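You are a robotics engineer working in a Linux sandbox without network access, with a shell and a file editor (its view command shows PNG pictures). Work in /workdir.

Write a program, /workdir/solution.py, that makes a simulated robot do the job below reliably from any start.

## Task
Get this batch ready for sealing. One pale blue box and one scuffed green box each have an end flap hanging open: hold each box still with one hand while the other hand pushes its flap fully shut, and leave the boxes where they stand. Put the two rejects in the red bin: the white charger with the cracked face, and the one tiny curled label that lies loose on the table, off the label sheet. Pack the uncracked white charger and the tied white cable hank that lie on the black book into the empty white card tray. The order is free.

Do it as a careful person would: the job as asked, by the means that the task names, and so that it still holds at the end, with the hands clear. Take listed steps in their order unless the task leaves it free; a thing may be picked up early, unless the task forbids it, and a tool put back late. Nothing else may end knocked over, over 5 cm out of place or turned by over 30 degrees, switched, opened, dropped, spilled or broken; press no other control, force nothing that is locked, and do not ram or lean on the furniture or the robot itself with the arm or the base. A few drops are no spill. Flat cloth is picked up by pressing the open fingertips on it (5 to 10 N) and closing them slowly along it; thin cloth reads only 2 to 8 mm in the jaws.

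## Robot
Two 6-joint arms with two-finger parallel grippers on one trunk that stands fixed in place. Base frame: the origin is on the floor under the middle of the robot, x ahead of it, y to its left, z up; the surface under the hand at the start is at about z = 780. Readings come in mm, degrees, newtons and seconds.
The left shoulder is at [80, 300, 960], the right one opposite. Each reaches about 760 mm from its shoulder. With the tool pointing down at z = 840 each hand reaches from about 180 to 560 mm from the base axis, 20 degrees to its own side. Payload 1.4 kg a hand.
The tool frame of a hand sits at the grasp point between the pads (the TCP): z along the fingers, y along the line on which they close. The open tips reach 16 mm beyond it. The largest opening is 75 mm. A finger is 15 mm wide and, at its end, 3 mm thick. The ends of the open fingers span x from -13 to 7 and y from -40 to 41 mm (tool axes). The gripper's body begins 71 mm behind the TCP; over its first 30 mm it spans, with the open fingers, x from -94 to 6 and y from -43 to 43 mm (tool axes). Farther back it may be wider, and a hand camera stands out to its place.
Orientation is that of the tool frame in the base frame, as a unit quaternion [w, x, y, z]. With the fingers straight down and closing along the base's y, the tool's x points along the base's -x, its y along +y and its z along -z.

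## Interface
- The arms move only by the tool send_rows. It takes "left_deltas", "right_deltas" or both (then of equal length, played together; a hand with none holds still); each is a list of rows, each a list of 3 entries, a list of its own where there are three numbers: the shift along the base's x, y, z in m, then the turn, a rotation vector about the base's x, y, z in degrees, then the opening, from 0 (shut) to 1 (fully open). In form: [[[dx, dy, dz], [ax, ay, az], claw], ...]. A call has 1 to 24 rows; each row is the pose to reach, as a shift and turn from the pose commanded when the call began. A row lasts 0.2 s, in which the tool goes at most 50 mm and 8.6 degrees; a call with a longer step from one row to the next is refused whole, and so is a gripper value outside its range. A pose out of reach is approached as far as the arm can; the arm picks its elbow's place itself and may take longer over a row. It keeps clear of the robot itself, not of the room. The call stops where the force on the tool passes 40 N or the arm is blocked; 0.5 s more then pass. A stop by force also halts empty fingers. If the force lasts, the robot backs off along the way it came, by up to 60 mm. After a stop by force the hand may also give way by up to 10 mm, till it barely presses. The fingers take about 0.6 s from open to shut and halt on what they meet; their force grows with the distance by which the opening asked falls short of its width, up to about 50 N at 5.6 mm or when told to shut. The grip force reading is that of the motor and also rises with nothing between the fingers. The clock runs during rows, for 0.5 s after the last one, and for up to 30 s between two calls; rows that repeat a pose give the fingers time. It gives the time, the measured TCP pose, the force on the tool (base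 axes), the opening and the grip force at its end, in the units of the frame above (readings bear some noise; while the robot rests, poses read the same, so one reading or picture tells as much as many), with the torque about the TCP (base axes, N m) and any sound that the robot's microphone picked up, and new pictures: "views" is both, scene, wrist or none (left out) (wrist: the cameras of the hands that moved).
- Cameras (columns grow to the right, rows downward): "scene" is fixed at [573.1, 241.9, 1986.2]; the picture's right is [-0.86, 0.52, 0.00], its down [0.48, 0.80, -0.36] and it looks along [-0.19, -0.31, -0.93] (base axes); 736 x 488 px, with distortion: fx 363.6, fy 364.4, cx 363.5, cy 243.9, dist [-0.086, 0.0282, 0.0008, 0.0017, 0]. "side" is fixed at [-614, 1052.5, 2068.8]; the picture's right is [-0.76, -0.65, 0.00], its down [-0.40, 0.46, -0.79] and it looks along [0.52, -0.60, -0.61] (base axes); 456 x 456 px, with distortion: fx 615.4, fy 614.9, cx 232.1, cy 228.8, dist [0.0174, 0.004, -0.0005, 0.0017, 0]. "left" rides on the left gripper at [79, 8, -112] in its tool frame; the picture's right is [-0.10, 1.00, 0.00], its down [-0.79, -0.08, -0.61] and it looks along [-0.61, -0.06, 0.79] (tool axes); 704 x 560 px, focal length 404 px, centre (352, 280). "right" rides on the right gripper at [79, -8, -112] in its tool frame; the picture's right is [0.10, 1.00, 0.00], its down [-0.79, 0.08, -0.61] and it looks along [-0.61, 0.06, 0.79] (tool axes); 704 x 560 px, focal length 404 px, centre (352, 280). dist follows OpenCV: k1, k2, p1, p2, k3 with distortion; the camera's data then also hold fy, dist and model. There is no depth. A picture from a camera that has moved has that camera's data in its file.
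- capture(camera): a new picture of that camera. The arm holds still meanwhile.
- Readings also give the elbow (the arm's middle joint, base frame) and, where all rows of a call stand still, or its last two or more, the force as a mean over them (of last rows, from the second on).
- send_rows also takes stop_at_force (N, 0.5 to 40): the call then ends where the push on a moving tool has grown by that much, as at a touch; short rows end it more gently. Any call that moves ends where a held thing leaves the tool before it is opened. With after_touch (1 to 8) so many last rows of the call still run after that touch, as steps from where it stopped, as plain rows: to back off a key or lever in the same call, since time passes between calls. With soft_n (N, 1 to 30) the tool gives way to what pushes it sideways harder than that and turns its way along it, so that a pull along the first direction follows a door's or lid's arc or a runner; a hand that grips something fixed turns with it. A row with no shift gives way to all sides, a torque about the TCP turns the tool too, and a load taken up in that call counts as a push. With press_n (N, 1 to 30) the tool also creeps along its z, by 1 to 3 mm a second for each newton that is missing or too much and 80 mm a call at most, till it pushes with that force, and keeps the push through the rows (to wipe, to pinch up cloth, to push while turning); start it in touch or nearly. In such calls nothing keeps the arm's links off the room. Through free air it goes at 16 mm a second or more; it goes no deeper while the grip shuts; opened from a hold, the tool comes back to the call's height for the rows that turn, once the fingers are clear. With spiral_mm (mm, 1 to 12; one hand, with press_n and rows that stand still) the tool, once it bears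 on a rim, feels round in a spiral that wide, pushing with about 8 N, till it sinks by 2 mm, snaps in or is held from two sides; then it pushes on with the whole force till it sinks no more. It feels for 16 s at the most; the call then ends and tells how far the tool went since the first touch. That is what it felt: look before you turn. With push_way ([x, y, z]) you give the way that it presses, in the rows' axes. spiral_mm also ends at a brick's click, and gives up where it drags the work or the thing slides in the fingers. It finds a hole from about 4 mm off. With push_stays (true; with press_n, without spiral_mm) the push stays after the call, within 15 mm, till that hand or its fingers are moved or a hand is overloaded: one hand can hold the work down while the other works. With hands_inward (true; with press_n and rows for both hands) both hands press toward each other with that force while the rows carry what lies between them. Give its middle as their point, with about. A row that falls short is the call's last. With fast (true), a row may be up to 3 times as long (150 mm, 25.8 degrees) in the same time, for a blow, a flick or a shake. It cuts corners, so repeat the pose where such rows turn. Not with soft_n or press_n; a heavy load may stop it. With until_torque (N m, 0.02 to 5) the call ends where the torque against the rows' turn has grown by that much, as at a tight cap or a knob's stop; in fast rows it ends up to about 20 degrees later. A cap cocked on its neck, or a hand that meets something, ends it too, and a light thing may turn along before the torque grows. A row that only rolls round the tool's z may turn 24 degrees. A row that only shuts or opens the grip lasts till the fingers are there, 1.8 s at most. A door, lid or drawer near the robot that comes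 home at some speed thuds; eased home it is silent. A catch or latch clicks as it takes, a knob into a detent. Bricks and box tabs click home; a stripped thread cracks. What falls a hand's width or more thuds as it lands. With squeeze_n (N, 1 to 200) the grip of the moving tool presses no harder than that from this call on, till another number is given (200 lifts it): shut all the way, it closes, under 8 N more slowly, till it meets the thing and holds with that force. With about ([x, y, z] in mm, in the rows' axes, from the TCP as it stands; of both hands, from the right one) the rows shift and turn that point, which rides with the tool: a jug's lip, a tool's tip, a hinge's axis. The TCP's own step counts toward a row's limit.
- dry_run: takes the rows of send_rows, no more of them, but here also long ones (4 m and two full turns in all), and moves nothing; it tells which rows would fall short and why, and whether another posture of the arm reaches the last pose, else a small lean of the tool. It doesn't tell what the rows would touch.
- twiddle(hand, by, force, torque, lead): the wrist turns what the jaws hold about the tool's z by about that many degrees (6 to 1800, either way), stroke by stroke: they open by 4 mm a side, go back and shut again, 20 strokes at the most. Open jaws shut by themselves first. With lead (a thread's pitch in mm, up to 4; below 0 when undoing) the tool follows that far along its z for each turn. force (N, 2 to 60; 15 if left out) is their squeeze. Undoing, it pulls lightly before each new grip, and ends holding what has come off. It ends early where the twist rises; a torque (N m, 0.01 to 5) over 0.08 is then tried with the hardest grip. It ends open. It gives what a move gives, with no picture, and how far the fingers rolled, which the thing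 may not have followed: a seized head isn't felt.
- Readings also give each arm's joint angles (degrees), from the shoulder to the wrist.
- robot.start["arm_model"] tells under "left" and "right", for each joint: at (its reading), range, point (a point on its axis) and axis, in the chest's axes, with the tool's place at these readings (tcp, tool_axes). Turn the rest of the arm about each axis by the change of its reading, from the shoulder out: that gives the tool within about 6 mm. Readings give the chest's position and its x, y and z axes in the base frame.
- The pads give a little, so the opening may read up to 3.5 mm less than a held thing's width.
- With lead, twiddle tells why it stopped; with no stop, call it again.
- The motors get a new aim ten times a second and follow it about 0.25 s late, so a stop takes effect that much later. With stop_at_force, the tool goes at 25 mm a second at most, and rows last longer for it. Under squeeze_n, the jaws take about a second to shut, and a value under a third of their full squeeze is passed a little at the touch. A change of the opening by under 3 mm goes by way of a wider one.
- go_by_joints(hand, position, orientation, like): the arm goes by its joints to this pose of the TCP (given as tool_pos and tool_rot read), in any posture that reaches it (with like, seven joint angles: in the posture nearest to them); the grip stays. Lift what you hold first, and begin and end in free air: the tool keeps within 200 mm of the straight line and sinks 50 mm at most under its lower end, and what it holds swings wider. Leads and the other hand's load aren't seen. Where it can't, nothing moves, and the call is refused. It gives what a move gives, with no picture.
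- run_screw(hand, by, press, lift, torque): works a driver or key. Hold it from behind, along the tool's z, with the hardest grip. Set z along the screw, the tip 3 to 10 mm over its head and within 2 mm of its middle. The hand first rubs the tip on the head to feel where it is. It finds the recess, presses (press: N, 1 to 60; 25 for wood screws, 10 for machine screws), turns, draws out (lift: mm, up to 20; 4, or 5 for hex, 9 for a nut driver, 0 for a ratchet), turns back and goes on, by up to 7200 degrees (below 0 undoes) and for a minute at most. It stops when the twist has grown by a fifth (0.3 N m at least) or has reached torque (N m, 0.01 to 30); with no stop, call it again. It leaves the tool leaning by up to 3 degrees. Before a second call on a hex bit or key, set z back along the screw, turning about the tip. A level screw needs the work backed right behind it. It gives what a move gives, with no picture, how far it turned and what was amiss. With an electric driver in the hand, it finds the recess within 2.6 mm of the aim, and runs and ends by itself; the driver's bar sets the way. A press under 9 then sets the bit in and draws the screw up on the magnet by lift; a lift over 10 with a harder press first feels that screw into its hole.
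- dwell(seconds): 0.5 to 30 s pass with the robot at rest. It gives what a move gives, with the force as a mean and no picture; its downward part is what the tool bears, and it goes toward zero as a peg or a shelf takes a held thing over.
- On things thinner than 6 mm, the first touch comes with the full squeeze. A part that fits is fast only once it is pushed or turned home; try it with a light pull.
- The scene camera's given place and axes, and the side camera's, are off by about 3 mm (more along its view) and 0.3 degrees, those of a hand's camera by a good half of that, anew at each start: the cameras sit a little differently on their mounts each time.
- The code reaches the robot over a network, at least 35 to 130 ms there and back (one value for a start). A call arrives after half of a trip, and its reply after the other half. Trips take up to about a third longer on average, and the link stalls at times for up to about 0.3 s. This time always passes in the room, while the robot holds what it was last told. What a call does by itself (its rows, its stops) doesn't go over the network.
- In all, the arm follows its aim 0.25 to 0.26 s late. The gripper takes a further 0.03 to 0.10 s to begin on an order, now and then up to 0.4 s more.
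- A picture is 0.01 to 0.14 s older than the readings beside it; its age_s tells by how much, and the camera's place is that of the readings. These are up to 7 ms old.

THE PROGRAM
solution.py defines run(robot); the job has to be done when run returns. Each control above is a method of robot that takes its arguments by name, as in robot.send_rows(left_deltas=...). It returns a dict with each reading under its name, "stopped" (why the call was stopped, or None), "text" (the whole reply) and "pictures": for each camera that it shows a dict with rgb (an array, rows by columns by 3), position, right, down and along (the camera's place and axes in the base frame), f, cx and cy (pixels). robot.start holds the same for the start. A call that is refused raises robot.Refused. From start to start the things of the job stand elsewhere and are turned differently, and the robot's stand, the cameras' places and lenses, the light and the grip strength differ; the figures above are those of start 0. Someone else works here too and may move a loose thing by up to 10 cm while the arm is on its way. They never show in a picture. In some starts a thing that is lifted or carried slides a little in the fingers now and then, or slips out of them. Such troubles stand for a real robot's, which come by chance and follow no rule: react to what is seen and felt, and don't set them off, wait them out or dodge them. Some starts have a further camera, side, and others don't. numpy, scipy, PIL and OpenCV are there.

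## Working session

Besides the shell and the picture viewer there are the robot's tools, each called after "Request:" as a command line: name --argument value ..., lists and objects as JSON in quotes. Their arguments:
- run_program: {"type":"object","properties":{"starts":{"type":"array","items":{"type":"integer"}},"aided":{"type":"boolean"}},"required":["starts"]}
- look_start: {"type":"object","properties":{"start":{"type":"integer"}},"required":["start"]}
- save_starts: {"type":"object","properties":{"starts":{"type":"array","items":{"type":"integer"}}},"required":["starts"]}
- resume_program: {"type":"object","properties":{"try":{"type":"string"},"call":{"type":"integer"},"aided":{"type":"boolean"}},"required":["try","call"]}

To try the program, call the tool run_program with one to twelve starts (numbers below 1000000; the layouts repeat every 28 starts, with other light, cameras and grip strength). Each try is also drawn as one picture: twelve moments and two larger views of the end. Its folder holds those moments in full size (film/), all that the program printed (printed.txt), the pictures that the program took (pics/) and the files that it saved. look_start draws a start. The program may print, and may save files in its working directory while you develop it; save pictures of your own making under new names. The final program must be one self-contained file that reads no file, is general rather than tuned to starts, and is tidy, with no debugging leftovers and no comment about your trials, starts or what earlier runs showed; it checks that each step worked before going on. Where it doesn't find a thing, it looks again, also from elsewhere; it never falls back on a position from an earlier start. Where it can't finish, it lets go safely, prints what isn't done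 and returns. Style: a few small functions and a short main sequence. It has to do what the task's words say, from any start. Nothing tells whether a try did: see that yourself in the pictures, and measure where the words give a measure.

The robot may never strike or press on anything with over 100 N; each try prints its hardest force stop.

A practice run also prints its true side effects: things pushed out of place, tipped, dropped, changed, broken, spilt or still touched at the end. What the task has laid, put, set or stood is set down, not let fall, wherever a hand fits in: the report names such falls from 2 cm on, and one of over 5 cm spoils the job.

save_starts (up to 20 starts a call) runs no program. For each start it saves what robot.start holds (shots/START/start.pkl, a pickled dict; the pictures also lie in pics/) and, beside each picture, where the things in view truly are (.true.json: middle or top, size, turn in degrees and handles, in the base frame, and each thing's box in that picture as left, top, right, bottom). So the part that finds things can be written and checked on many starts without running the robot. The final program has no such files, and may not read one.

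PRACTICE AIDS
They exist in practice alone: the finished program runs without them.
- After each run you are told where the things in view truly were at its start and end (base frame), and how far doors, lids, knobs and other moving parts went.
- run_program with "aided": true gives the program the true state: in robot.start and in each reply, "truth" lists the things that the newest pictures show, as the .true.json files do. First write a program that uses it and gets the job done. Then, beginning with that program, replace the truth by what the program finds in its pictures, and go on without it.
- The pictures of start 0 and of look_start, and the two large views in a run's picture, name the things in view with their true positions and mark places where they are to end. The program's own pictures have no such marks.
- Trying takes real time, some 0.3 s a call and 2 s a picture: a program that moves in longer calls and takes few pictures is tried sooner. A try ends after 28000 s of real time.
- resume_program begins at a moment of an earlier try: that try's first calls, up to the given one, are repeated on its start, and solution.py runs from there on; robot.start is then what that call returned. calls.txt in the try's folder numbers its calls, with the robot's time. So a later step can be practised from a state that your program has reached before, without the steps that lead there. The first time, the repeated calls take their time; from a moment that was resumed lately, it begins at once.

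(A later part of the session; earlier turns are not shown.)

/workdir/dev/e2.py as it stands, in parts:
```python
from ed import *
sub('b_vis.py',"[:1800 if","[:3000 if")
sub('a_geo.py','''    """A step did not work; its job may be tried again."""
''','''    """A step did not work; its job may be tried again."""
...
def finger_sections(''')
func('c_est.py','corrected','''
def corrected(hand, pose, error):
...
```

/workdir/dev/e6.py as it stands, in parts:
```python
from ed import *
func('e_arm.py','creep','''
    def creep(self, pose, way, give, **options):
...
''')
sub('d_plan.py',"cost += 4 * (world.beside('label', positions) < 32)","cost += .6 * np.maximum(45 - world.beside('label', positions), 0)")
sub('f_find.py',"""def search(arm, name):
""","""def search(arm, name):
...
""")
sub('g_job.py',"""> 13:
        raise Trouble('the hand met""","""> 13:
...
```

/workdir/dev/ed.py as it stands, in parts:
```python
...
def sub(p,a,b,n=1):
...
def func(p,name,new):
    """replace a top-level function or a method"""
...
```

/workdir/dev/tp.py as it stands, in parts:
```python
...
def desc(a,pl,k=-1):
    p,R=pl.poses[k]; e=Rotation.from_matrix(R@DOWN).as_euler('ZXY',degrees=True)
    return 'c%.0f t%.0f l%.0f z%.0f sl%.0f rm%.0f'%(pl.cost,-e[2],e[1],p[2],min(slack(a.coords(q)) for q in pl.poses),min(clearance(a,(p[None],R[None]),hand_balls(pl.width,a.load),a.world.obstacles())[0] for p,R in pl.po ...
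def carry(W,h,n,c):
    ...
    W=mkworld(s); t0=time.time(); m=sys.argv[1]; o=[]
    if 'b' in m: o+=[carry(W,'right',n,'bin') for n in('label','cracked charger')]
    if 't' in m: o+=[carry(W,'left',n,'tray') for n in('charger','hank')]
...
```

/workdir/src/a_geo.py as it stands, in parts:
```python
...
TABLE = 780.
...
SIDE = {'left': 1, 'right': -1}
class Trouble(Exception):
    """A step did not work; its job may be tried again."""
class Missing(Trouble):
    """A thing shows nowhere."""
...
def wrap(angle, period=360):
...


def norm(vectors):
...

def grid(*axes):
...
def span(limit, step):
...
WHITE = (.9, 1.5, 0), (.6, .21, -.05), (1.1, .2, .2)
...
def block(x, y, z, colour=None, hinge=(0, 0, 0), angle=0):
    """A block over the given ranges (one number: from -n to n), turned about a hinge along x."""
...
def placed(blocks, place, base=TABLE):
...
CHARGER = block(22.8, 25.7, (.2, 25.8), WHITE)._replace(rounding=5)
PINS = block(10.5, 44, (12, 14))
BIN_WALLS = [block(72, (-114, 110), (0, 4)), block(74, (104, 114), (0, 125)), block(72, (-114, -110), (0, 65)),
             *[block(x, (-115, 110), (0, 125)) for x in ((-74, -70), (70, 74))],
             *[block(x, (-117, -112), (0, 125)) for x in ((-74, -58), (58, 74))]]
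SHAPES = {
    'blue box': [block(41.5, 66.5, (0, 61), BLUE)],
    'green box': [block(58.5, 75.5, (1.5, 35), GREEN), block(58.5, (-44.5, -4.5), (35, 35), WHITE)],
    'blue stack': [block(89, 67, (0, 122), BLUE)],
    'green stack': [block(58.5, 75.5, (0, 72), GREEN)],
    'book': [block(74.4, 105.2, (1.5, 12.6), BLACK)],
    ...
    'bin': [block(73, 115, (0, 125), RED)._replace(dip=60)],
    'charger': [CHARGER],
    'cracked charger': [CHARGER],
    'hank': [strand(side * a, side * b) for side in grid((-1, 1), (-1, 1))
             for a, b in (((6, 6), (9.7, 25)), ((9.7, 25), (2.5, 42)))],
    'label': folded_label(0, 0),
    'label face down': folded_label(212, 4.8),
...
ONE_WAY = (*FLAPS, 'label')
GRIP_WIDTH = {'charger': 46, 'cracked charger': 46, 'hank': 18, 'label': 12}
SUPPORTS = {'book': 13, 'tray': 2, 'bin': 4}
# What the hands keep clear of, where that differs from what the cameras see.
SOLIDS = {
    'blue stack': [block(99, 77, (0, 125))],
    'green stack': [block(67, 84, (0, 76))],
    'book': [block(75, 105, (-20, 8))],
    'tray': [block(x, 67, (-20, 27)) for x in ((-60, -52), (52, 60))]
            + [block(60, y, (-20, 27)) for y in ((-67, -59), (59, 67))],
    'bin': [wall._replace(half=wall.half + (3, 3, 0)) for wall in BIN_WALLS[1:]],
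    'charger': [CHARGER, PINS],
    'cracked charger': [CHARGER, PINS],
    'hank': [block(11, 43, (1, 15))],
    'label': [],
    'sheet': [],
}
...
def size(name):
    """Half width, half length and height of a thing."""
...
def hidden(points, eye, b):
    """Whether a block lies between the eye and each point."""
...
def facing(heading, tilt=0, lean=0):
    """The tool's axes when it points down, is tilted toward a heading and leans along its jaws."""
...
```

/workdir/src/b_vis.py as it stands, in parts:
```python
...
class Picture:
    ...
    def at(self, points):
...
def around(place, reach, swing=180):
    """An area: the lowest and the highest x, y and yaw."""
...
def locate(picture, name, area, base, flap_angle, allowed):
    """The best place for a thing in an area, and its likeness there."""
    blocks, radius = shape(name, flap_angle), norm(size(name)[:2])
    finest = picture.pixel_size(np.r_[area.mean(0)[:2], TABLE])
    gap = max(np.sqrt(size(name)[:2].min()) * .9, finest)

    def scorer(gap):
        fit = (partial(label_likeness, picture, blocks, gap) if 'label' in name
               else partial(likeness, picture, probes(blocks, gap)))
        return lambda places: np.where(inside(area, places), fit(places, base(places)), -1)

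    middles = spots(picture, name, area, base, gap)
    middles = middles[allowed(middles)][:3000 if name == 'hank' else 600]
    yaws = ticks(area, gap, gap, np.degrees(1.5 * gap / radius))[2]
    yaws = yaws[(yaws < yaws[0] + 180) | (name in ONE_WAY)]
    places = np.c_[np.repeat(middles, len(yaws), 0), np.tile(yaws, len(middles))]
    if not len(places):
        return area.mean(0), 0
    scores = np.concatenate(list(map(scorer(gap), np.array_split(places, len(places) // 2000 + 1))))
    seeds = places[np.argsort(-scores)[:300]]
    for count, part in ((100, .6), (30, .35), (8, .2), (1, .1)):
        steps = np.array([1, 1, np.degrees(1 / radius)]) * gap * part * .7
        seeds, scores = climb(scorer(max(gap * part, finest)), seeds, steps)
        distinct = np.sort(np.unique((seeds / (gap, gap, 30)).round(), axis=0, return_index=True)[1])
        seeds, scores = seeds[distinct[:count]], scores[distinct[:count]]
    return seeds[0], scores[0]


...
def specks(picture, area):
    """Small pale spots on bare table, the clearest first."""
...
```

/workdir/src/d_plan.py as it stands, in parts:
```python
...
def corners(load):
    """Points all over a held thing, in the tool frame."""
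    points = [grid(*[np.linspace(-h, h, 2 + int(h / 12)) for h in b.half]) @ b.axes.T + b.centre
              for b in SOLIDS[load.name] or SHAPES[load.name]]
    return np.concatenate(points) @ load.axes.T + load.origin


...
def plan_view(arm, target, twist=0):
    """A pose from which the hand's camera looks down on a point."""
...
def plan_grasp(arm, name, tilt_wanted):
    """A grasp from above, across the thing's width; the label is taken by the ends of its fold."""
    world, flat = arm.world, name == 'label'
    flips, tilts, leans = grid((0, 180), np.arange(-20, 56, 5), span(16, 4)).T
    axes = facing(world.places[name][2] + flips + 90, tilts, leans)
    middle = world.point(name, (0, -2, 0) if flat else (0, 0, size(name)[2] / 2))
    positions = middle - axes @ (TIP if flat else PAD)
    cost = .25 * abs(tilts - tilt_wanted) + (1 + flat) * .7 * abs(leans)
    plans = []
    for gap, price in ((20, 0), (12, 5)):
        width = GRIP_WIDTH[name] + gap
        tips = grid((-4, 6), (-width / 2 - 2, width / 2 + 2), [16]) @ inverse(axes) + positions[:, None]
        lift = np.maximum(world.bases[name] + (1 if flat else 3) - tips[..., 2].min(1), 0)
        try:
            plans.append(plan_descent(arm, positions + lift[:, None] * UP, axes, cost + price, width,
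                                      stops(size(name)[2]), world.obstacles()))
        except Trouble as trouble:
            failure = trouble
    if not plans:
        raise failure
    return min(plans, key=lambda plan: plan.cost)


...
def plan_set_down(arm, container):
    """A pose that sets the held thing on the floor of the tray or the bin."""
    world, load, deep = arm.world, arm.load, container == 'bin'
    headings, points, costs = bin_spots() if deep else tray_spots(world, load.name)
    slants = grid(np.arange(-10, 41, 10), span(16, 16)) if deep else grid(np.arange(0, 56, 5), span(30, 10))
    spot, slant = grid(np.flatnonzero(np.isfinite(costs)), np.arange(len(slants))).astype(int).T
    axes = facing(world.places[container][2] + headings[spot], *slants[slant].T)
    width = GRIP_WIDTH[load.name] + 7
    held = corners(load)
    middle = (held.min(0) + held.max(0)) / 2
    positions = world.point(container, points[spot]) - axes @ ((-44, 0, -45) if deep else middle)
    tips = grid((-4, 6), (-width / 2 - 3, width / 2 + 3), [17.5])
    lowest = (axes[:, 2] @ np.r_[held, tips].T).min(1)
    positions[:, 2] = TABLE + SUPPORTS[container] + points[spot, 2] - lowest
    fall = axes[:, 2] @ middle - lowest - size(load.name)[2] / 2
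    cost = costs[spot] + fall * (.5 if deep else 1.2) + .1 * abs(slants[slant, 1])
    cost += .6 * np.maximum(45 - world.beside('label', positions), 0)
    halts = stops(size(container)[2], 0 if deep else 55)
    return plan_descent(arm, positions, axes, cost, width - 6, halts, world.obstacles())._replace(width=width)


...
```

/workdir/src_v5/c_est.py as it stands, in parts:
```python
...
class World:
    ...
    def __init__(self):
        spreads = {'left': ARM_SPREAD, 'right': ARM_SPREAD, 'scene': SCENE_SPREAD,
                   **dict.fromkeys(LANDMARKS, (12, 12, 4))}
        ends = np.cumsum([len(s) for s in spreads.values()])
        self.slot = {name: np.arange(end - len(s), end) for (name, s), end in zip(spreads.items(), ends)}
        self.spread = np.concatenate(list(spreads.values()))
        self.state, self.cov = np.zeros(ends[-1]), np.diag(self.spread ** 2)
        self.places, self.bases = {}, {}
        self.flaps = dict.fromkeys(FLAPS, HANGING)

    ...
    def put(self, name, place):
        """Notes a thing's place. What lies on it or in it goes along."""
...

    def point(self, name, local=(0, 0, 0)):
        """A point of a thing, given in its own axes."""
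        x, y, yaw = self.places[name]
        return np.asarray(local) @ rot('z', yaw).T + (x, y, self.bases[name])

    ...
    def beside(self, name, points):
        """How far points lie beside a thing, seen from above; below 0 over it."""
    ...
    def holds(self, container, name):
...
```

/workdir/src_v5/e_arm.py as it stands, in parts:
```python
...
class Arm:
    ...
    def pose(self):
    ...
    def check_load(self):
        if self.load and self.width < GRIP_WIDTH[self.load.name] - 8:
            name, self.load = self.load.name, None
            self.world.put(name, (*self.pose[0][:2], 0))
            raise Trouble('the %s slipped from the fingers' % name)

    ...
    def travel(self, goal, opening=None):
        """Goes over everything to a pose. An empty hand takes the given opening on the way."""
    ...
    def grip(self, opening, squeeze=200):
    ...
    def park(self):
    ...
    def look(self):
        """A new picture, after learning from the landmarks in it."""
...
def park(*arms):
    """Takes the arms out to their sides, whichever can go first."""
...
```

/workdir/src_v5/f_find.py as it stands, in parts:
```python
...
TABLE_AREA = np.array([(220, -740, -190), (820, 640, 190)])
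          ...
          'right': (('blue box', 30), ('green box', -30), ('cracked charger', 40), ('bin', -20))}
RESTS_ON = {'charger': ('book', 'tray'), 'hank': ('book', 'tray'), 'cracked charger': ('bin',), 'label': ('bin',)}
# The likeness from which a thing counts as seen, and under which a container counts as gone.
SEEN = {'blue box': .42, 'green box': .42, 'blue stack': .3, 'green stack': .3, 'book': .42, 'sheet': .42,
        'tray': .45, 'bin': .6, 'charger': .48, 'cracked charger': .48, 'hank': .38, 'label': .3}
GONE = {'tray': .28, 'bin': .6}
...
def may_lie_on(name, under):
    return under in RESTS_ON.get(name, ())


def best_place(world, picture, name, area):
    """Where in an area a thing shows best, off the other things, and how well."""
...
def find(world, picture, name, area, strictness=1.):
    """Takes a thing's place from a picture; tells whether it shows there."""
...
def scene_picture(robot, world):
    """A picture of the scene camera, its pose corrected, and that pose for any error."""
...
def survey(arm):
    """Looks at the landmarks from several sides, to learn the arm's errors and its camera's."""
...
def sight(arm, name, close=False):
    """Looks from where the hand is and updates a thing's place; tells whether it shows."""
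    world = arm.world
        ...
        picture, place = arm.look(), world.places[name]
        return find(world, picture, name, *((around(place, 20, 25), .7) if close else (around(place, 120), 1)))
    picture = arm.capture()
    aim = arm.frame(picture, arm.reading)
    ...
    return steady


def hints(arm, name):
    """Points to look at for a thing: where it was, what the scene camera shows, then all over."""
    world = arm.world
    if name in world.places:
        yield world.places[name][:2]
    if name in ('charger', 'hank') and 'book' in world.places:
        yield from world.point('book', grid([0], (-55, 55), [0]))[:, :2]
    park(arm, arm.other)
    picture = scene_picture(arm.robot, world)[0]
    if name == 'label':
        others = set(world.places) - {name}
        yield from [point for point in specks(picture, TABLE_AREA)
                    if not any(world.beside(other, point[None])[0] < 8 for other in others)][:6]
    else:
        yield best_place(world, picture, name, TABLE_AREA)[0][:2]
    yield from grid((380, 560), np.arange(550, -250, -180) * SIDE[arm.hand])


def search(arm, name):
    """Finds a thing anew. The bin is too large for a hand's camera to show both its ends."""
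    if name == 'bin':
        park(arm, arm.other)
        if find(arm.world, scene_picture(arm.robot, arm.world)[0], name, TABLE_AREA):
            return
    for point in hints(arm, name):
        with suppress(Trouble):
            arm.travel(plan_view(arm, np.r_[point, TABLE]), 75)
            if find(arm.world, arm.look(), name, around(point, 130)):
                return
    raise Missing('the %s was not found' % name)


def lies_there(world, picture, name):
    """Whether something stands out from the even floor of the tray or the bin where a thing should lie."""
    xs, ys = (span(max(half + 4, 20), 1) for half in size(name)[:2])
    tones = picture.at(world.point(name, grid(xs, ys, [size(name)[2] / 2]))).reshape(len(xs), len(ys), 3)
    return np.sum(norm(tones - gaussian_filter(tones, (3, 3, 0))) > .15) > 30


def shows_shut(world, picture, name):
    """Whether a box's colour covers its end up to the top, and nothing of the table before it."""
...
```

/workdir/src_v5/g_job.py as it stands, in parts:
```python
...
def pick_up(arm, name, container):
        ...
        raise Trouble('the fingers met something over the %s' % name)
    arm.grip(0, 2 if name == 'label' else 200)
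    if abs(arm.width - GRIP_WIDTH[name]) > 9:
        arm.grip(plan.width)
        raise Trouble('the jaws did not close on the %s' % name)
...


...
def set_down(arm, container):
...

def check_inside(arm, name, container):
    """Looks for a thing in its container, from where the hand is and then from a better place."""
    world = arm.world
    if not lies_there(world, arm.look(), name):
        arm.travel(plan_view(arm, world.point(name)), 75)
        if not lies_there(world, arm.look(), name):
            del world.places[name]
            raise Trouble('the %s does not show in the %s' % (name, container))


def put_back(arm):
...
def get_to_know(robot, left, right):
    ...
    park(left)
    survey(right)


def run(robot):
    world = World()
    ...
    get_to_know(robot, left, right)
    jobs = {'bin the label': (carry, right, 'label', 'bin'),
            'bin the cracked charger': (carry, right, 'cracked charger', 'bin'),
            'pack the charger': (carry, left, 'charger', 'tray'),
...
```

View /workdir/m.png

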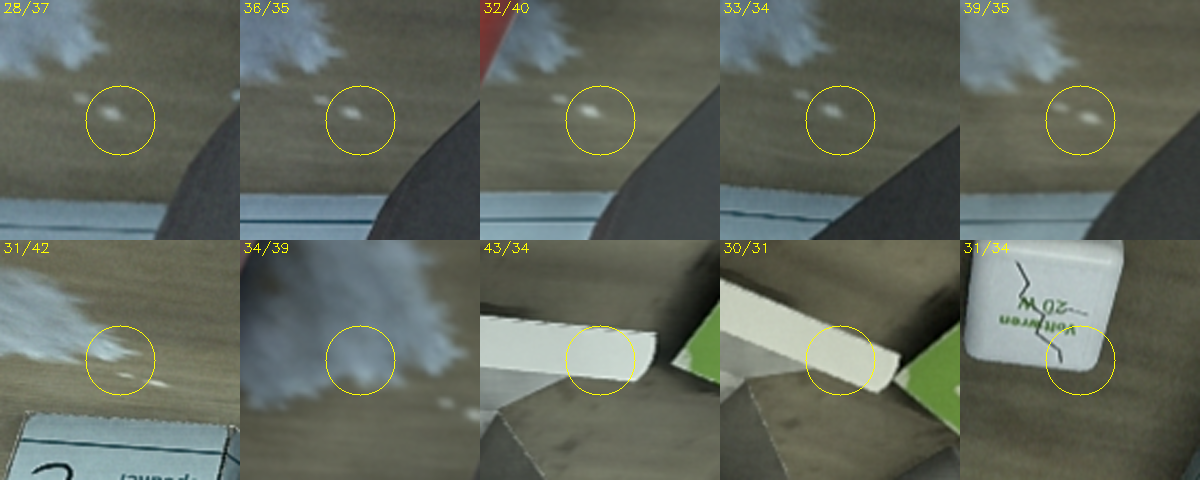

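```bash
cd /workdir/dev; cat > e.py <<'E'
from ed import *
# ---- tables
sub('a_geo.py',"PINS = block(10.5, 44, (12, 14))\n","PINS = block(10.5, 44, (12, 14))\nON_EDGE = block(12.8, 24.3, (.2, 48.5), WHITE)._replace(rounding=5)\n")
sub('a_geo.py',"    'cracked charger': [CHARGER],\n","    'cracked charger': [CHARGER],\n    'charger on edge': [ON_EDGE],\n    'cracked charger on edge': [ON_EDGE],\n")
sub('a_geo.py',"GRIP_WIDTH = {'charger': 46, 'cracked charger': 46, 'hank': 18, 'label': 12}\n",
"""# The things to carry: as they lie at first, and as they may lie after a fall.
FORMS = {'charger': ('charger', 'charger on edge'), 'hank': ('hank',),
         'cracked charger': ('cracked charger', 'cracked charger on edge'), 'label': ('label', 'label face down')}
REJECTS = FORMS['cracked charger'] + FORMS['label']
GRIP_WIDTH = {'charger': 46, 'cracked charger': 46, 'charger on edge': 26, 'cracked charger on edge': 26,
              'hank': 18, 'label': 12, 'label face down': 12}
""")
sub('a_geo.py',"    'label': [],\n","")
sub('a_geo.py',"    'hank': [block(11, 43, (1, 15))],\n","    **dict.fromkeys(('charger on edge', 'cracked charger on edge'), [ON_EDGE, block(1, 44, (12, 34))]),\n    'hank': [block(11, 43, (1, 15))],\n")
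sub('a_geo.py',"    'charger': [CHARGER, PINS],\n    'cracked charger': [CHARGER, PINS],\n","    **dict.fromkeys(('charger', 'cracked charger'), [CHARGER, PINS]),\n")
sub('a_geo.py',"    'charger': [CHARGER],\n    'cracked charger': [CHARGER],\n    'charger on edge': [ON_EDGE],\n    'cracked charger on edge': [ON_EDGE],\n",
"    **dict.fromkeys(('charger', 'cracked charger'), [CHARGER]),\n    **dict.fromkeys(('charger on edge', 'cracked charger on edge'), [ON_EDGE]),\n")
sub('b_vis.py',"[:3000 if name == 'hank' else 600]","[:3000 if name == 'hank' else 400 if 'label' in name else 600]")
sub('c_est.py',"        self.places, self.bases = {}, {}\n","        self.places, self.bases, self.trace = {}, {}, None\n")
sub('c_est.py',"    def point(self, name",'''    def lose(self, name, point):
        """Drops a thing's place, and notes where to begin looking for it."""
        self.places.pop(name, None)
        self.trace = point[:2]

    def point(self, name''')
# ---- planning
sub('d_plan.py',"for b in SOLIDS[load.name] or SHAPES[load.name]]","for b in SOLIDS.get(load.name, SHAPES[load.name])]")
sub('d_plan.py',"    cost += .6 * np.maximum(45 - world.beside('label', positions), 0)\n","")
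sub('d_plan.py','''    """A grasp from above, across the thing's width; the label is taken by the ends of its fold."""
    world, flat = arm.world, name == 'label'
    flips, tilts, leans = grid((0, 180), np.arange(-20, 56, 5), span(16, 4)).T
    axes = facing(world.places[name][2] + flips + 90, tilts, leans)
''','''    """A grasp from above, across the thing's width.

    The label is taken with level fingertips, by the ends of its fold where there is room for that.
    """
    world, flat = arm.world, 'label' in name
    skews, tilts, leans = grid(np.arange(0, 360, 10 if flat else 180), np.arange(-20, 56, 5),
                               span(4 if flat else 16, 4)).T
    axes = facing(world.places[name][2] + skews + 90, tilts, leans)
''')
sub('d_plan.py',"    cost = .25 * abs(tilts - tilt_wanted) + (1 + flat) * .7 * abs(leans)\n",
"    cost = (1 + flat) * (.25 * abs(tilts - tilt_wanted) + .9 * abs(leans)) + np.minimum(abs(wrap(skews, 180)), 20)\n")
# ---- arm
sub('e_arm.py','''        if self.load and self.width < GRIP_WIDTH[self.load.name] - 8:
            name, self.load = self.load.name, None
            self.world.put(name, (*self.pose[0][:2], 0))
''','''        if self.load and (self.width < GRIP_WIDTH[self.load.name] - 13 or 'left the tool' in self.reply['text']):
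            name, self.load = self.load.name, None
            self.world.lose(name, self.pose[0])
''')
# ---- finding
sub('f_find.py',"RESTS_ON = {'charger': ('book', 'tray'), 'hank': ('book', 'tray'), 'cracked charger': ('bin',), 'label': ('bin',)}\n","")
sub('f_find.py',"'charger': .48, 'cracked charger': .48, 'hank': .38, 'label': .3}","'hank': .38, **dict.fromkeys(FORMS['label'], .72),\n        **dict.fromkeys(FORMS['charger'] + FORMS['cracked charger'], .48)}")
sub('f_find.py',"    return under in RESTS_ON.get(name, ())\n","    return name in GRIP_WIDTH and under in (('bin',) if name in REJECTS else ('book', 'tray'))\n")
sub('f_find.py',"        return find(world, picture, name, *((around(place, 20, 25), .7) if close else (around(place, 120), 1)))\n",
"""        return (not close and find(world, picture, name, around(place, 120))
                or find(world, picture, name, around(place, 20 if close else 6, 25), .6))
""")
func('f_find.py','hints','''
def hints(arm, name):
    """Points to look at for a thing: where it was, what the scene camera shows, then all over."""
    world = arm.world
    if name in world.places:
        yield world.places[name][:2]
    elif world.trace is not None:
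        yield world.trace
    if may_lie_on(name, 'book') and 'book' in world.places:
        yield from world.point('book', grid([0], (-55, 55), [0]))[:, :2]
    park(arm, arm.other)
    picture = scene_picture(arm.robot, world)[0]
    if 'label' in name:
        others = set(world.places) - {name}
        yield from [point for point in specks(picture, TABLE_AREA)
                    if not any(world.beside(other, point[None])[0] < 8 for other in others)][:6]
    else:
        yield best_place(world, picture, name, TABLE_AREA)[0][:2]
    if may_lie_on(name, 'bin') and 'bin' in world.places and world.trace is not None:
        yield from world.point('bin', grid([0], (-60, 60), [0]))[:, :2]
    yield from grid((380, 560), np.arange(550, -250, -180) * SIDE[arm.hand])


def look_for(arm, forms, point):
    """Looks at a point, and once more at a doubtful find. Gives the form that shows, if one does."""
    world = arm.world
    for _ in range(2):
        arm.travel(plan_view(arm, np.r_[point, TABLE]), 75)
        picture = arm.look()
        fits = {form: best_place(world, picture, form, around(point, 130)) for form in forms}
        form = max(fits, key=lambda form: fits[form][1])
        place, score = fits[form]
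        if score > SEEN[form]:
            world.put(form, place)
            return form
        if score < .8 * SEEN[form] or norm(place[:2] - point) < 20:
            break
        point = place[:2]
    return None
''')
func('f_find.py','search','''
def search(arm, *forms):
    """Finds a thing anew and gives its form. The bin is too large for a hand's camera to show both its ends."""
    if forms == ('bin',):
        park(arm, arm.other)
        if find(arm.world, scene_picture(arm.robot, arm.world)[0], 'bin', TABLE_AREA):
            return 'bin'
    for point in hints(arm, forms[0]):
        with suppress(Trouble):
            if form := look_for(arm, forms, point):
                return form
    raise Missing('the %s was not found' % forms[0])
''')
func('f_find.py','lies_there','''
def lies_there(world, picture, name, container):
    """Whether something stands out from the even floor of the tray or the bin where a thing should lie."""
    xs, ys = (span(max(half + 4, 20), 1) for half in size(name)[:2])
    points = world.point(name, grid(xs, ys, [size(name)[2] / 2]))
    tones = picture.at(points).reshape(len(xs), len(ys), 3)
    detail = norm(tones - gaussian_filter(tones, (3, 3, 0))).ravel() > .15
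    for wall in placed(SOLIDS[container], world.places[container]):
        detail &= ~hidden(points, picture.position, wall._replace(half=wall.half + 6))
    return detail.sum() > 30
''')
# ---- jobs
sub('g_job.py',"""    arm.grip(0, 2 if name == 'label' else 200)
    if abs(arm.width - GRIP_WIDTH[name]) > 9:
""","""    arm.grip(0, 2 if 'label' in name else 200)
    if not -13 < arm.width - GRIP_WIDTH[name] < 9:
""")
func('g_job.py','check_inside','''
def check_inside(arm, name, container):
    """Looks for a thing in its container, from where the hand is and then from a better place."""
    world = arm.world
    if not lies_there(world, arm.look(), name, container):
        arm.travel(plan_view(arm, world.point(name)), 75)
        if not lies_there(world, arm.look(), name, container):
            world.lose(name, world.places[name])
            raise Trouble('the %s does not show in the %s' % (name, container))
''')
func('g_job.py','carry','''
def carry(arm, thing, container):
    world = arm.world
    if container not in world.places:
        search(arm, container)
    known = [arm.load.name] if arm.load else [form for form in FORMS[thing] if form in world.places]
    name = known[0] if known else search(arm, *FORMS[thing])
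    if not world.holds(container, name):
        if not arm.load:
            pick_up(arm, name, container)
        set_down(arm, container)
    check_inside(arm, name, container)
''')
sub('g_job.py',"    survey(right)\n","    survey(right)\n    with suppress(Trouble):\n        search(right, 'label')\n")
sub('g_job.py',"""{'bin the label': (carry, right, 'label', 'bin'),
            'bin the cracked charger': (carry, right, 'cracked charger', 'bin'),""","""{'bin the cracked charger': (carry, right, 'cracked charger', 'bin'),
            'bin the label': (carry, right, 'label', 'bin'),""")
E
python3 e.py; sh mk.sh; sed -i "s/for n in('label','cracked charger')/for n in('cracked charger','label')/" tp.py; sed -i "s/return 'c%.0f t%.0f l%.0f z%.0f sl%.0f rm%.0f'%(pl.cost,/return 'c%.0f h%.0f t%.0f l%.0f z%.0f sl%.0f rm%.0f'%(pl.cost,e[0],/" tp.py; grep -n "'text'\|left the tool" ../runs/024_start32/log.txt | head -3; timeout 550 python3 tp.py b
```

```text
89:    50 LOST [ 469.9 -352.4  810.9] 0.0 stopped in row 7 (right hand): the held thing left the tool; the commanded pose is now the measured one 
0 crack: c13 h-55 t35 l0 z800 sl43 rm8 > c13 h-51 t-0 l0 z818 sl8 rm9 d35 | label: c5 h-0 t-0 l0 z797 sl27 rm6 > c12 h-51 t-0 l0 z802 sl8 rm6 d0 14s
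1 crack: c13 h9 t25 l-4 z802 sl25 rm8 > c39 h-147 t-10 l16 z825 sl2 rm3 d40 | label: c6 h-0 t-0 l0 z797 sl14 rm6 > c79 h-57 t30 l0 z836 sl14 rm7 d30 11s
2 crack: c6 h-11 t10 l0 z800 sl26 rm7 > c2 h-4 t10 l0 z804 sl20 rm9 d0 | label: c5 h-0 t-0 l0 z797 sl26 rm6 > c14 h-4 t20 l-16 z805 sl35 rm3 d25 10s
3 crack: c4 h5 t5 l0 z799 sl20 rm8 > c4 h-24 t10 l0 z805 sl16 rm9 d5 | label: c5 h-0 t-0 l0 z797 sl22 rm6 > c15 h-24 t20 l-16 z805 sl30 rm2 d25 10s
4 crack: c13 h-105 t20 l0 z800 sl10 rm8 > c12 h-116 t20 l16 z810 sl12 rm5 d16 | label: c6 h-0 t-0 l0 z797 sl13 rm6 > c13 h54 t-10 l-16 z805 sl14 rm6 d19 10s
5 crack: c6 h-40 t10 l0 z800 sl20 rm8 > c3 h-6 t10 l0 z804 sl18 rm9 d0 | label: c5 h-0 t-0 l0 z797 sl22 rm6 > c14 h-6 t20 l-16 z805 sl39 rm3 d25 9s
6 crack: c9 h-19 t25 l0 z800 sl45 rm8 > c16 h-116 t30 l16 z811 sl8 rm8 d17 | label: c5 h-0 t-0 l0 z797 sl22 rm6 > c18 h-126 t-0 l16 z804 sl10 rm5 d16 9s
7 crack: c7 h-95 t-0 l0 z799 sl13 rm8 > c6 h-124 t-0 l0 z803 sl8 rm9 d0 | label: c5 h-0 t-0 l0 z797 sl22 rm6 > c8 h56 t-10 l0 z802 sl10 rm8 d10 6s
8 crack: c8 h-33 t15 l0 z800 sl19 rm8 > c8 h52 t20 l0 z806 sl9 rm9 d5 | label: c7 h-0 t-0 l0 z797 sl11 rm6 > c11 h-128 t-10 l-0 z802 sl9 rm8 d10 10s
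9 crack: c6 h-14 t10 l0 z800 sl20 rm8 > c6 h-87 t10 l-0 z804 sl12 rm9 d0 | label: c38 h60 t-0 l-4 z798 sl24 rm4 > c7 h83 t-10 l0 z804 sl13 rm8 d11 7s
10 crack: c16 h-105 t-10 l4 z802 sl8 rm8 > c10 h-37 t-0 l0 z811 sl9 rm9 d11 | label: c7 h-0 t-0 l0 z797 sl11 rm6 > c6 h-37 t20 l0 z802 sl19 rm9 d20 5s
11 crack: c8 h66 t15 l0 z800 sl33 rm8 > c17 h76 t-0 l0 z810 sl5 rm3 d15 | label: c5 h-0 t-0 l0 z797 sl28 rm6 > c15 h-104 t-10 l0 z802 sl8 rm5 d10 13s
12 crack: c4 h10 t5 l0 z799 sl21 rm8 > c10 h89 t-0 l0 z806 sl8 rm9 d5 | label: c5 h-0 t-0 l0 z797 sl27 rm6 > c11 h-91 t-10 l0 z802 sl9 rm6 d10 11s
13 crack: c19 h-1 t15 l-12 z807 sl16 rm7 > c20 h95 t-10 l-16 z822 sl7 rm4 d25 | label: c6 h-0 t-0 l0 z797 sl14 rm6 > c25 h-85 t-10 l16 z805 sl5 rm3 d19 9s
14 crack: c10 h-72 t10 l0 z800 sl10 rm8 > c7 h-109 t10 l0 z804 sl8 rm9 d0 | label: c10 h-0 t-5 l0 z797 sl10 rm6 > c9 h71 t-10 l0 z802 sl8 rm8 d5 8s
15 crack: c9 h-110 t-0 l0 z799 sl8 rm8 > c10 h-53 t-10 l0 z807 sl9 rm9 d10 | label: c6 h-0 t-0 l0 z797 sl14 rm6 > c15 h37 t-10 l0 z802 sl9 rm4 d10 12s
16 crack: c18 h53 t20 l-8 z805 sl14 rm8 > c4 h24 t20 l0 z812 sl21 rm9 d8 | label: c7 h-0 t-0 l0 z797 sl11 rm6 > c11 h24 t-0 l0 z802 sl10 rm5 d0 8s
18 crack: c14 h-101 t-0 l8 z804 sl23 rm7 > c12 h1 t-0 l0 z811 sl9 rm7 d8 | label: c5 h-0 t-0 l0 z797 sl27 rm6 > c11 h1 t-10 l-0 z802 sl8 rm5 d10 11s
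19 crack: c18 h13 t15 l-8 z805 sl8 rm8 > c9 h-95 t20 l0 z813 sl14 rm9 d9 | label: c6 h-0 t-0 l0 z797 sl14 rm6 > c12 h-95 t-0 l0 z802 sl9 rm6 d0 10s
20 crack: c18 h37 t30 l-4 z802 sl55 rm5 > c11 h69 t20 l0 z812 sl8 rm9 d11 | label: c5 h-0 t-0 l0 z797 sl27 rm6 > c6 h69 t-10 l0 z802 sl14 rm9 d10 7s
21 crack: c7 h45 t10 l0 z800 sl15 rm8 > c5 h-9 t20 l0 z807 sl26 rm9 d10 | label: c5 h-0 t-0 l0 z797 sl21 rm6 > c9 h-9 t-0 l0 z802 sl8 rm7 d0 6s
22 crack: c15 h-5 t40 l0 z799 sl23 rm6 > c15 h22 t-0 l0 z821 sl9 rm9 d40 | label: c5 h-0 t-0 l0 z797 sl27 rm6 > c16 h-148 t-10 l0 z802 sl5 rm6 d10 14s
23 crack: c16 h23 t45 l0 z799 sl36 rm6 > c15 h-0 t10 l0 z817 sl17 rm5 d35 | label: c5 h-0 t-0 l0 z797 sl28 rm6 > c12 h-100 t-10 l0 z802 sl9 rm6 d10 13s
24 crack: c11 h-28 t30 l0 z800 sl51 rm8 > c4 h-76 t30 l0 z804 sl15 rm9 d0 | label: c5 h-0 t-0 l0 z797 sl22 rm6 > c9 h-76 t-0 l0 z802 sl9 rm10 d0 6s
25 crack: c7 h27 t5 l0 z799 sl11 rm8 > c4 h-2 t10 l0 z805 sl20 rm9 d5 | label: c6 h-0 t-0 l0 z797 sl14 rm6 > c15 h-2 t20 l-16 z805 sl40 rm2 d25 10s
26 crack: c9 h-17 t15 l0 z800 sl21 rm6 > c14 h75 t0 l-16 z816 sl15 rm7 d22 | label: c6 h-0 t-0 l0 z797 sl13 rm6 > c12 h-105 t-10 l0 z802 sl6 rm8 d10 12s
27 crack: c13 h50 t10 l0 z800 sl9 rm5 > c14 h-2 t-0 l0 z808 sl9 rm5 d10 | label: c6 h-0 t-0 l0 z797 sl13 rm6 > c11 h-2 t-10 l0 z802 sl8 rm5 d10 13s
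```

```bash
cd /workdir; ls; wc src/*; cat src/g_job.py
```

```text
dev
m.png
m0.png
m1.png
m2.png
m3.png
m4.png
pics
runs
shots
solution.py
src
src_v1
src_v2
src_v3
src_v4
src_v5
start0
tab.py
  298  1763 12565 src/a_geo.py
  217  1413 10949 src/b_vis.py
  225  1360 11255 src/c_est.py
  312  2145 15808 src/d_plan.py
  169   855  7581 src/e_arm.py
  190  1049  8545 src/f_find.py
  237  1109  9316 src/g_job.py
 1648  9694 76019 total
# ---------------------------------------------------------------- the jobs

def follow(plan, before, after):
    """A plan carried along with its thing from one place to another."""
    spin = rot('z', after[2] - before[2])
    return plan._replace(poses=[(spin @ (position - (*before[:2], 0)) + (*after[:2], 0), spin @ axes)
                                for position, axes in plan.poses])


def approach(arm, name, planner):
    """Goes over a thing and looks, anew if it has moved; gives a plan that fits its place."""
    places = arm.world.places
    for _ in range(4):
        before, plan = places[name], planner()
        arm.travel(plan.poses[0], plan.width)
        if not sight(arm, name):
            search(arm, name)
        elif apart(before, places[name]) < 9:
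            return follow(plan, before, places[name])
    raise Trouble('the %s does not show at one place' % name)


def close_in(arm, name, plan):
    """Comes down to just over a thing and aims once more."""
    before = arm.world.places[name]
    arm.way_down = plan.poses[:2]
    arm.move(plan.poses[:2], 10)
    arm.settle(plan.poses[1], 4)
    if not sight(arm, name, close=True) or apart(before, arm.world.places[name]) > 9:
        raise Trouble('the %s is no longer where it was' % name)
    return follow(plan, before, arm.world.places[name])


def lower(arm, plan):
    """Comes down the last part of a plan till the hand is held up; gives the height still to go."""
    arm.way_down = plan.poses
    for pose in plan.poses[2:]:
        if arm.creep(pose, -UP, 28, stop_at_force=22) > 6:
            break
    return arm.pose[0][2] - plan.poses[-1][0][2]


def taken(arm, name, plan):
    """The thing as it sits in the shut jaws, squared and centred by them."""
    position, axes = arm.pose
    origin, own = (arm.world.point(name) - position) @ axes, axes.T @ rot('z', arm.world.places[name][2])
    across_jaws = own[:, 0]
    square = turn(np.degrees(np.cross(across_jaws, (0, np.sign(across_jaws[1]), 0))))
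    middle = own[:, 2] * size(name)[2] / 2
    return Load(name, (origin + middle) * (1, 0, 1) - square @ middle, square @ own, plan)


def pick_up(arm, name, container):
    world = arm.world
    plan = approach(arm, name, lambda: plan_grasp(arm, name, tilt_for(world, arm.hand, container)))
    plan = close_in(arm, name, plan)
    if lower(arm, plan) > 6:
        raise Trouble('the fingers met something over the %s' % name)
    arm.grip(0, 2 if 'label' in name else 200)
    if not -13 < arm.width - GRIP_WIDTH[name] < 9:
        arm.grip(plan.width)
        raise Trouble('the jaws did not close on the %s' % name)
    arm.load = taken(arm, name, plan)
    place = world.places.pop(name)
    arm.leave()
    if find(world, arm.look(), name, around(place, 30)):
        arm.load = None
        raise Trouble('the %s stayed behind' % name)


def let_go(arm, width):
    (position, axes), load = arm.pose, arm.load
    arm.load = None
    arm.grip(width)
    arm.world.put(load.name, (*(position + axes @ load.origin)[:2], azimuth(axes @ load.axes[:, 0])))
    arm.leave()


def set_down(arm, container):
    plan = approach(arm, container, lambda: plan_set_down(arm, container))
    plan = close_in(arm, container, plan)
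    if lower(arm, plan) > 13:
        search(arm, container)
        raise Trouble('the hand met something over the %s' % container)
    let_go(arm, plan.width)


def check_inside(arm, name, container):
    """Looks for a thing in its container, from where the hand is and then from a better place."""
    world = arm.world
    if not lies_there(world, arm.look(), name, container):
        arm.travel(plan_view(arm, world.point(name)), 75)
        if not lies_there(world, arm.look(), name, container):
            world.lose(name, world.places[name])
            raise Trouble('the %s does not show in the %s' % (name, container))


def put_back(arm):
    """Sets what a hand still holds down where it was taken."""
    plan = arm.load.plan
    arm.travel(plan.poses[0])
    arm.move(plan.poses[:2], 10)
    lower(arm, plan)
    let_go(arm, plan.width)


def carry(arm, thing, container):
    world = arm.world
    if container not in world.places:
        search(arm, container)
    known = [arm.load.name] if arm.load else [form for form in FORMS[thing] if form in world.places]
    name = known[0] if known else search(arm, *FORMS[thing])
    if not world.holds(container, name):
        if not arm.load:
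            pick_up(arm, name, container)
        set_down(arm, container)
    check_inside(arm, name, container)


def room_for(arm, plan):
    return swept(arm, plan.poses[:2] + plan.poses[2::4], plan.width)


def roles(arms, name):
    """The arm that pushes a flap, and the room that it leaves to the one that holds the box."""
    options = []
    for pusher, hold_first in itertools.product(arms, (False, True)):
        holder = pusher.other
        with suppress(Trouble):
            spared = room_for(holder, plan_hold(holder, name)) if hold_first else None
            push = plan_push(pusher, name, spared)
            hold = plan_hold(holder, name, room_for(pusher, push))
            options.append((push.cost + hold.cost, pusher, room_for(holder, hold)))
    if not options:
        raise Trouble('the two hands do not fit at the %s' % name)
    return min(options, key=lambda option: option[0])[1:]


def hold_down(arm, name, other):
    """Presses on a box's top and keeps the push."""
    _, (position, axes), beyond = close_in(arm, name, approach(arm, name, lambda: plan_hold(arm, name, other))).poses
    touch = position - HOVER * UP, axes
    arm.press(touch, beyond)
    if abs(arm.pose[0][2] - touch[0][2]) > 8 or arm.reply[arm.hand + '_ft_force'][2] < 5 or not arm.preload:
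        raise Trouble('the %s hand does not bear on the %s' % (arm.hand, name))


def push_home(arm, name, plan):
    """Pushes a flap along its arc till the box holds the fingers up, and draws back."""
    inward = rot('z', arm.world.places[name][2])[:, 1]
    for part in np.array_split(range(2, len(plan.poses)), 5):
        if not arm.other.preload:
            raise Trouble('the %s is no longer held' % name)
        arm.move([plan.poses[i] for i in part], 5)
    position, axes = plan.poses[-1]
    short = arm.creep((position + 6 * inward, axes), inward, 25)
    arm.settle((position - 15 * inward + 5 * UP, axes), 9)
    arm.leave()
    if short > 10:
        raise Trouble('the flap of the %s did not go home' % name)


def shut_flap(arms, name):
    world = arms[0].world
    if name not in world.places:
        search(arms[0], name)
    park(*arms)
    pusher, spared = roles(arms, name)
    holder = pusher.other
    plan = approach(pusher, name, lambda: plan_push(pusher, name, spared))
    before = world.places[name]
    hold_down(holder, name, room_for(pusher, plan))
    if apart(before, world.places[name]) > 9:
        raise Trouble('the %s has moved' % name)
    push_home(pusher, name, close_in(pusher, name, follow(plan, before, world.places[name])))
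    world.flaps[name] = 0
    world.forget(world.slot[name], .95)
    shut = shows_shut(world, pusher.look(), name)
    holder.leave()
    if not shut:
        world.flaps[name] = HANGING
        raise Trouble('the flap of the %s does not show shut' % name)


def attempt(arms, job, *arguments):
    """Tries a job a few times, and ends with empty hands; tells what went wrong, if it failed."""
    for _ in range(4):
        try:
            return job(*arguments)
        except (Trouble, arms[0].robot.Refused) as trouble:
            reason = trouble
        for arm in sorted(arms, key=lambda arm: arm.preload is not None):
            with suppress(Trouble):
                arm.leave()
        if isinstance(reason, Missing):
            break
    for arm in arms:
        if arm.load:
            with suppress(Trouble):
                put_back(arm)
    return reason


def get_to_know(robot, left, right):
    """Clears the view, finds the things and learns the arms' errors."""
    world = left.world
    for arm in (left, right):
        arm.rise(95)
    park(left, right)
    picture = overview(robot, world)
    first = survey(left)
    for name in ('charger', 'hank') * ('book' in world.places):
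        find(world, first, name, around(world.places['book'], 130))
    find(world, picture, 'cracked charger', TABLE_AREA)
    park(left)
    survey(right)
    with suppress(Trouble):
        search(right, 'label')


def run(robot):
    world = World()
    arms = left, right = Arm(robot, world, 'left'), Arm(robot, world, 'right')
    left.other, right.other = right, left
    get_to_know(robot, left, right)
    jobs = {'bin the cracked charger': (carry, right, 'cracked charger', 'bin'),
            'bin the label': (carry, right, 'label', 'bin'),
            'pack the charger': (carry, left, 'charger', 'tray'),
            'pack the hank': (carry, left, 'hank', 'tray'),
            'shut the blue box': (shut_flap, arms, 'blue box'),
            'shut the green box': (shut_flap, arms, 'green box')}
    undone = dict.fromkeys(jobs, 'not begun')
    for _ in range(2):
        undone = {task: reason for task in undone if (reason := attempt(arms, *jobs[task]))}
    park(left, right)
    for task, reason in undone.items():
        print('Not done: %s, since %s.' % (task, reason))
```

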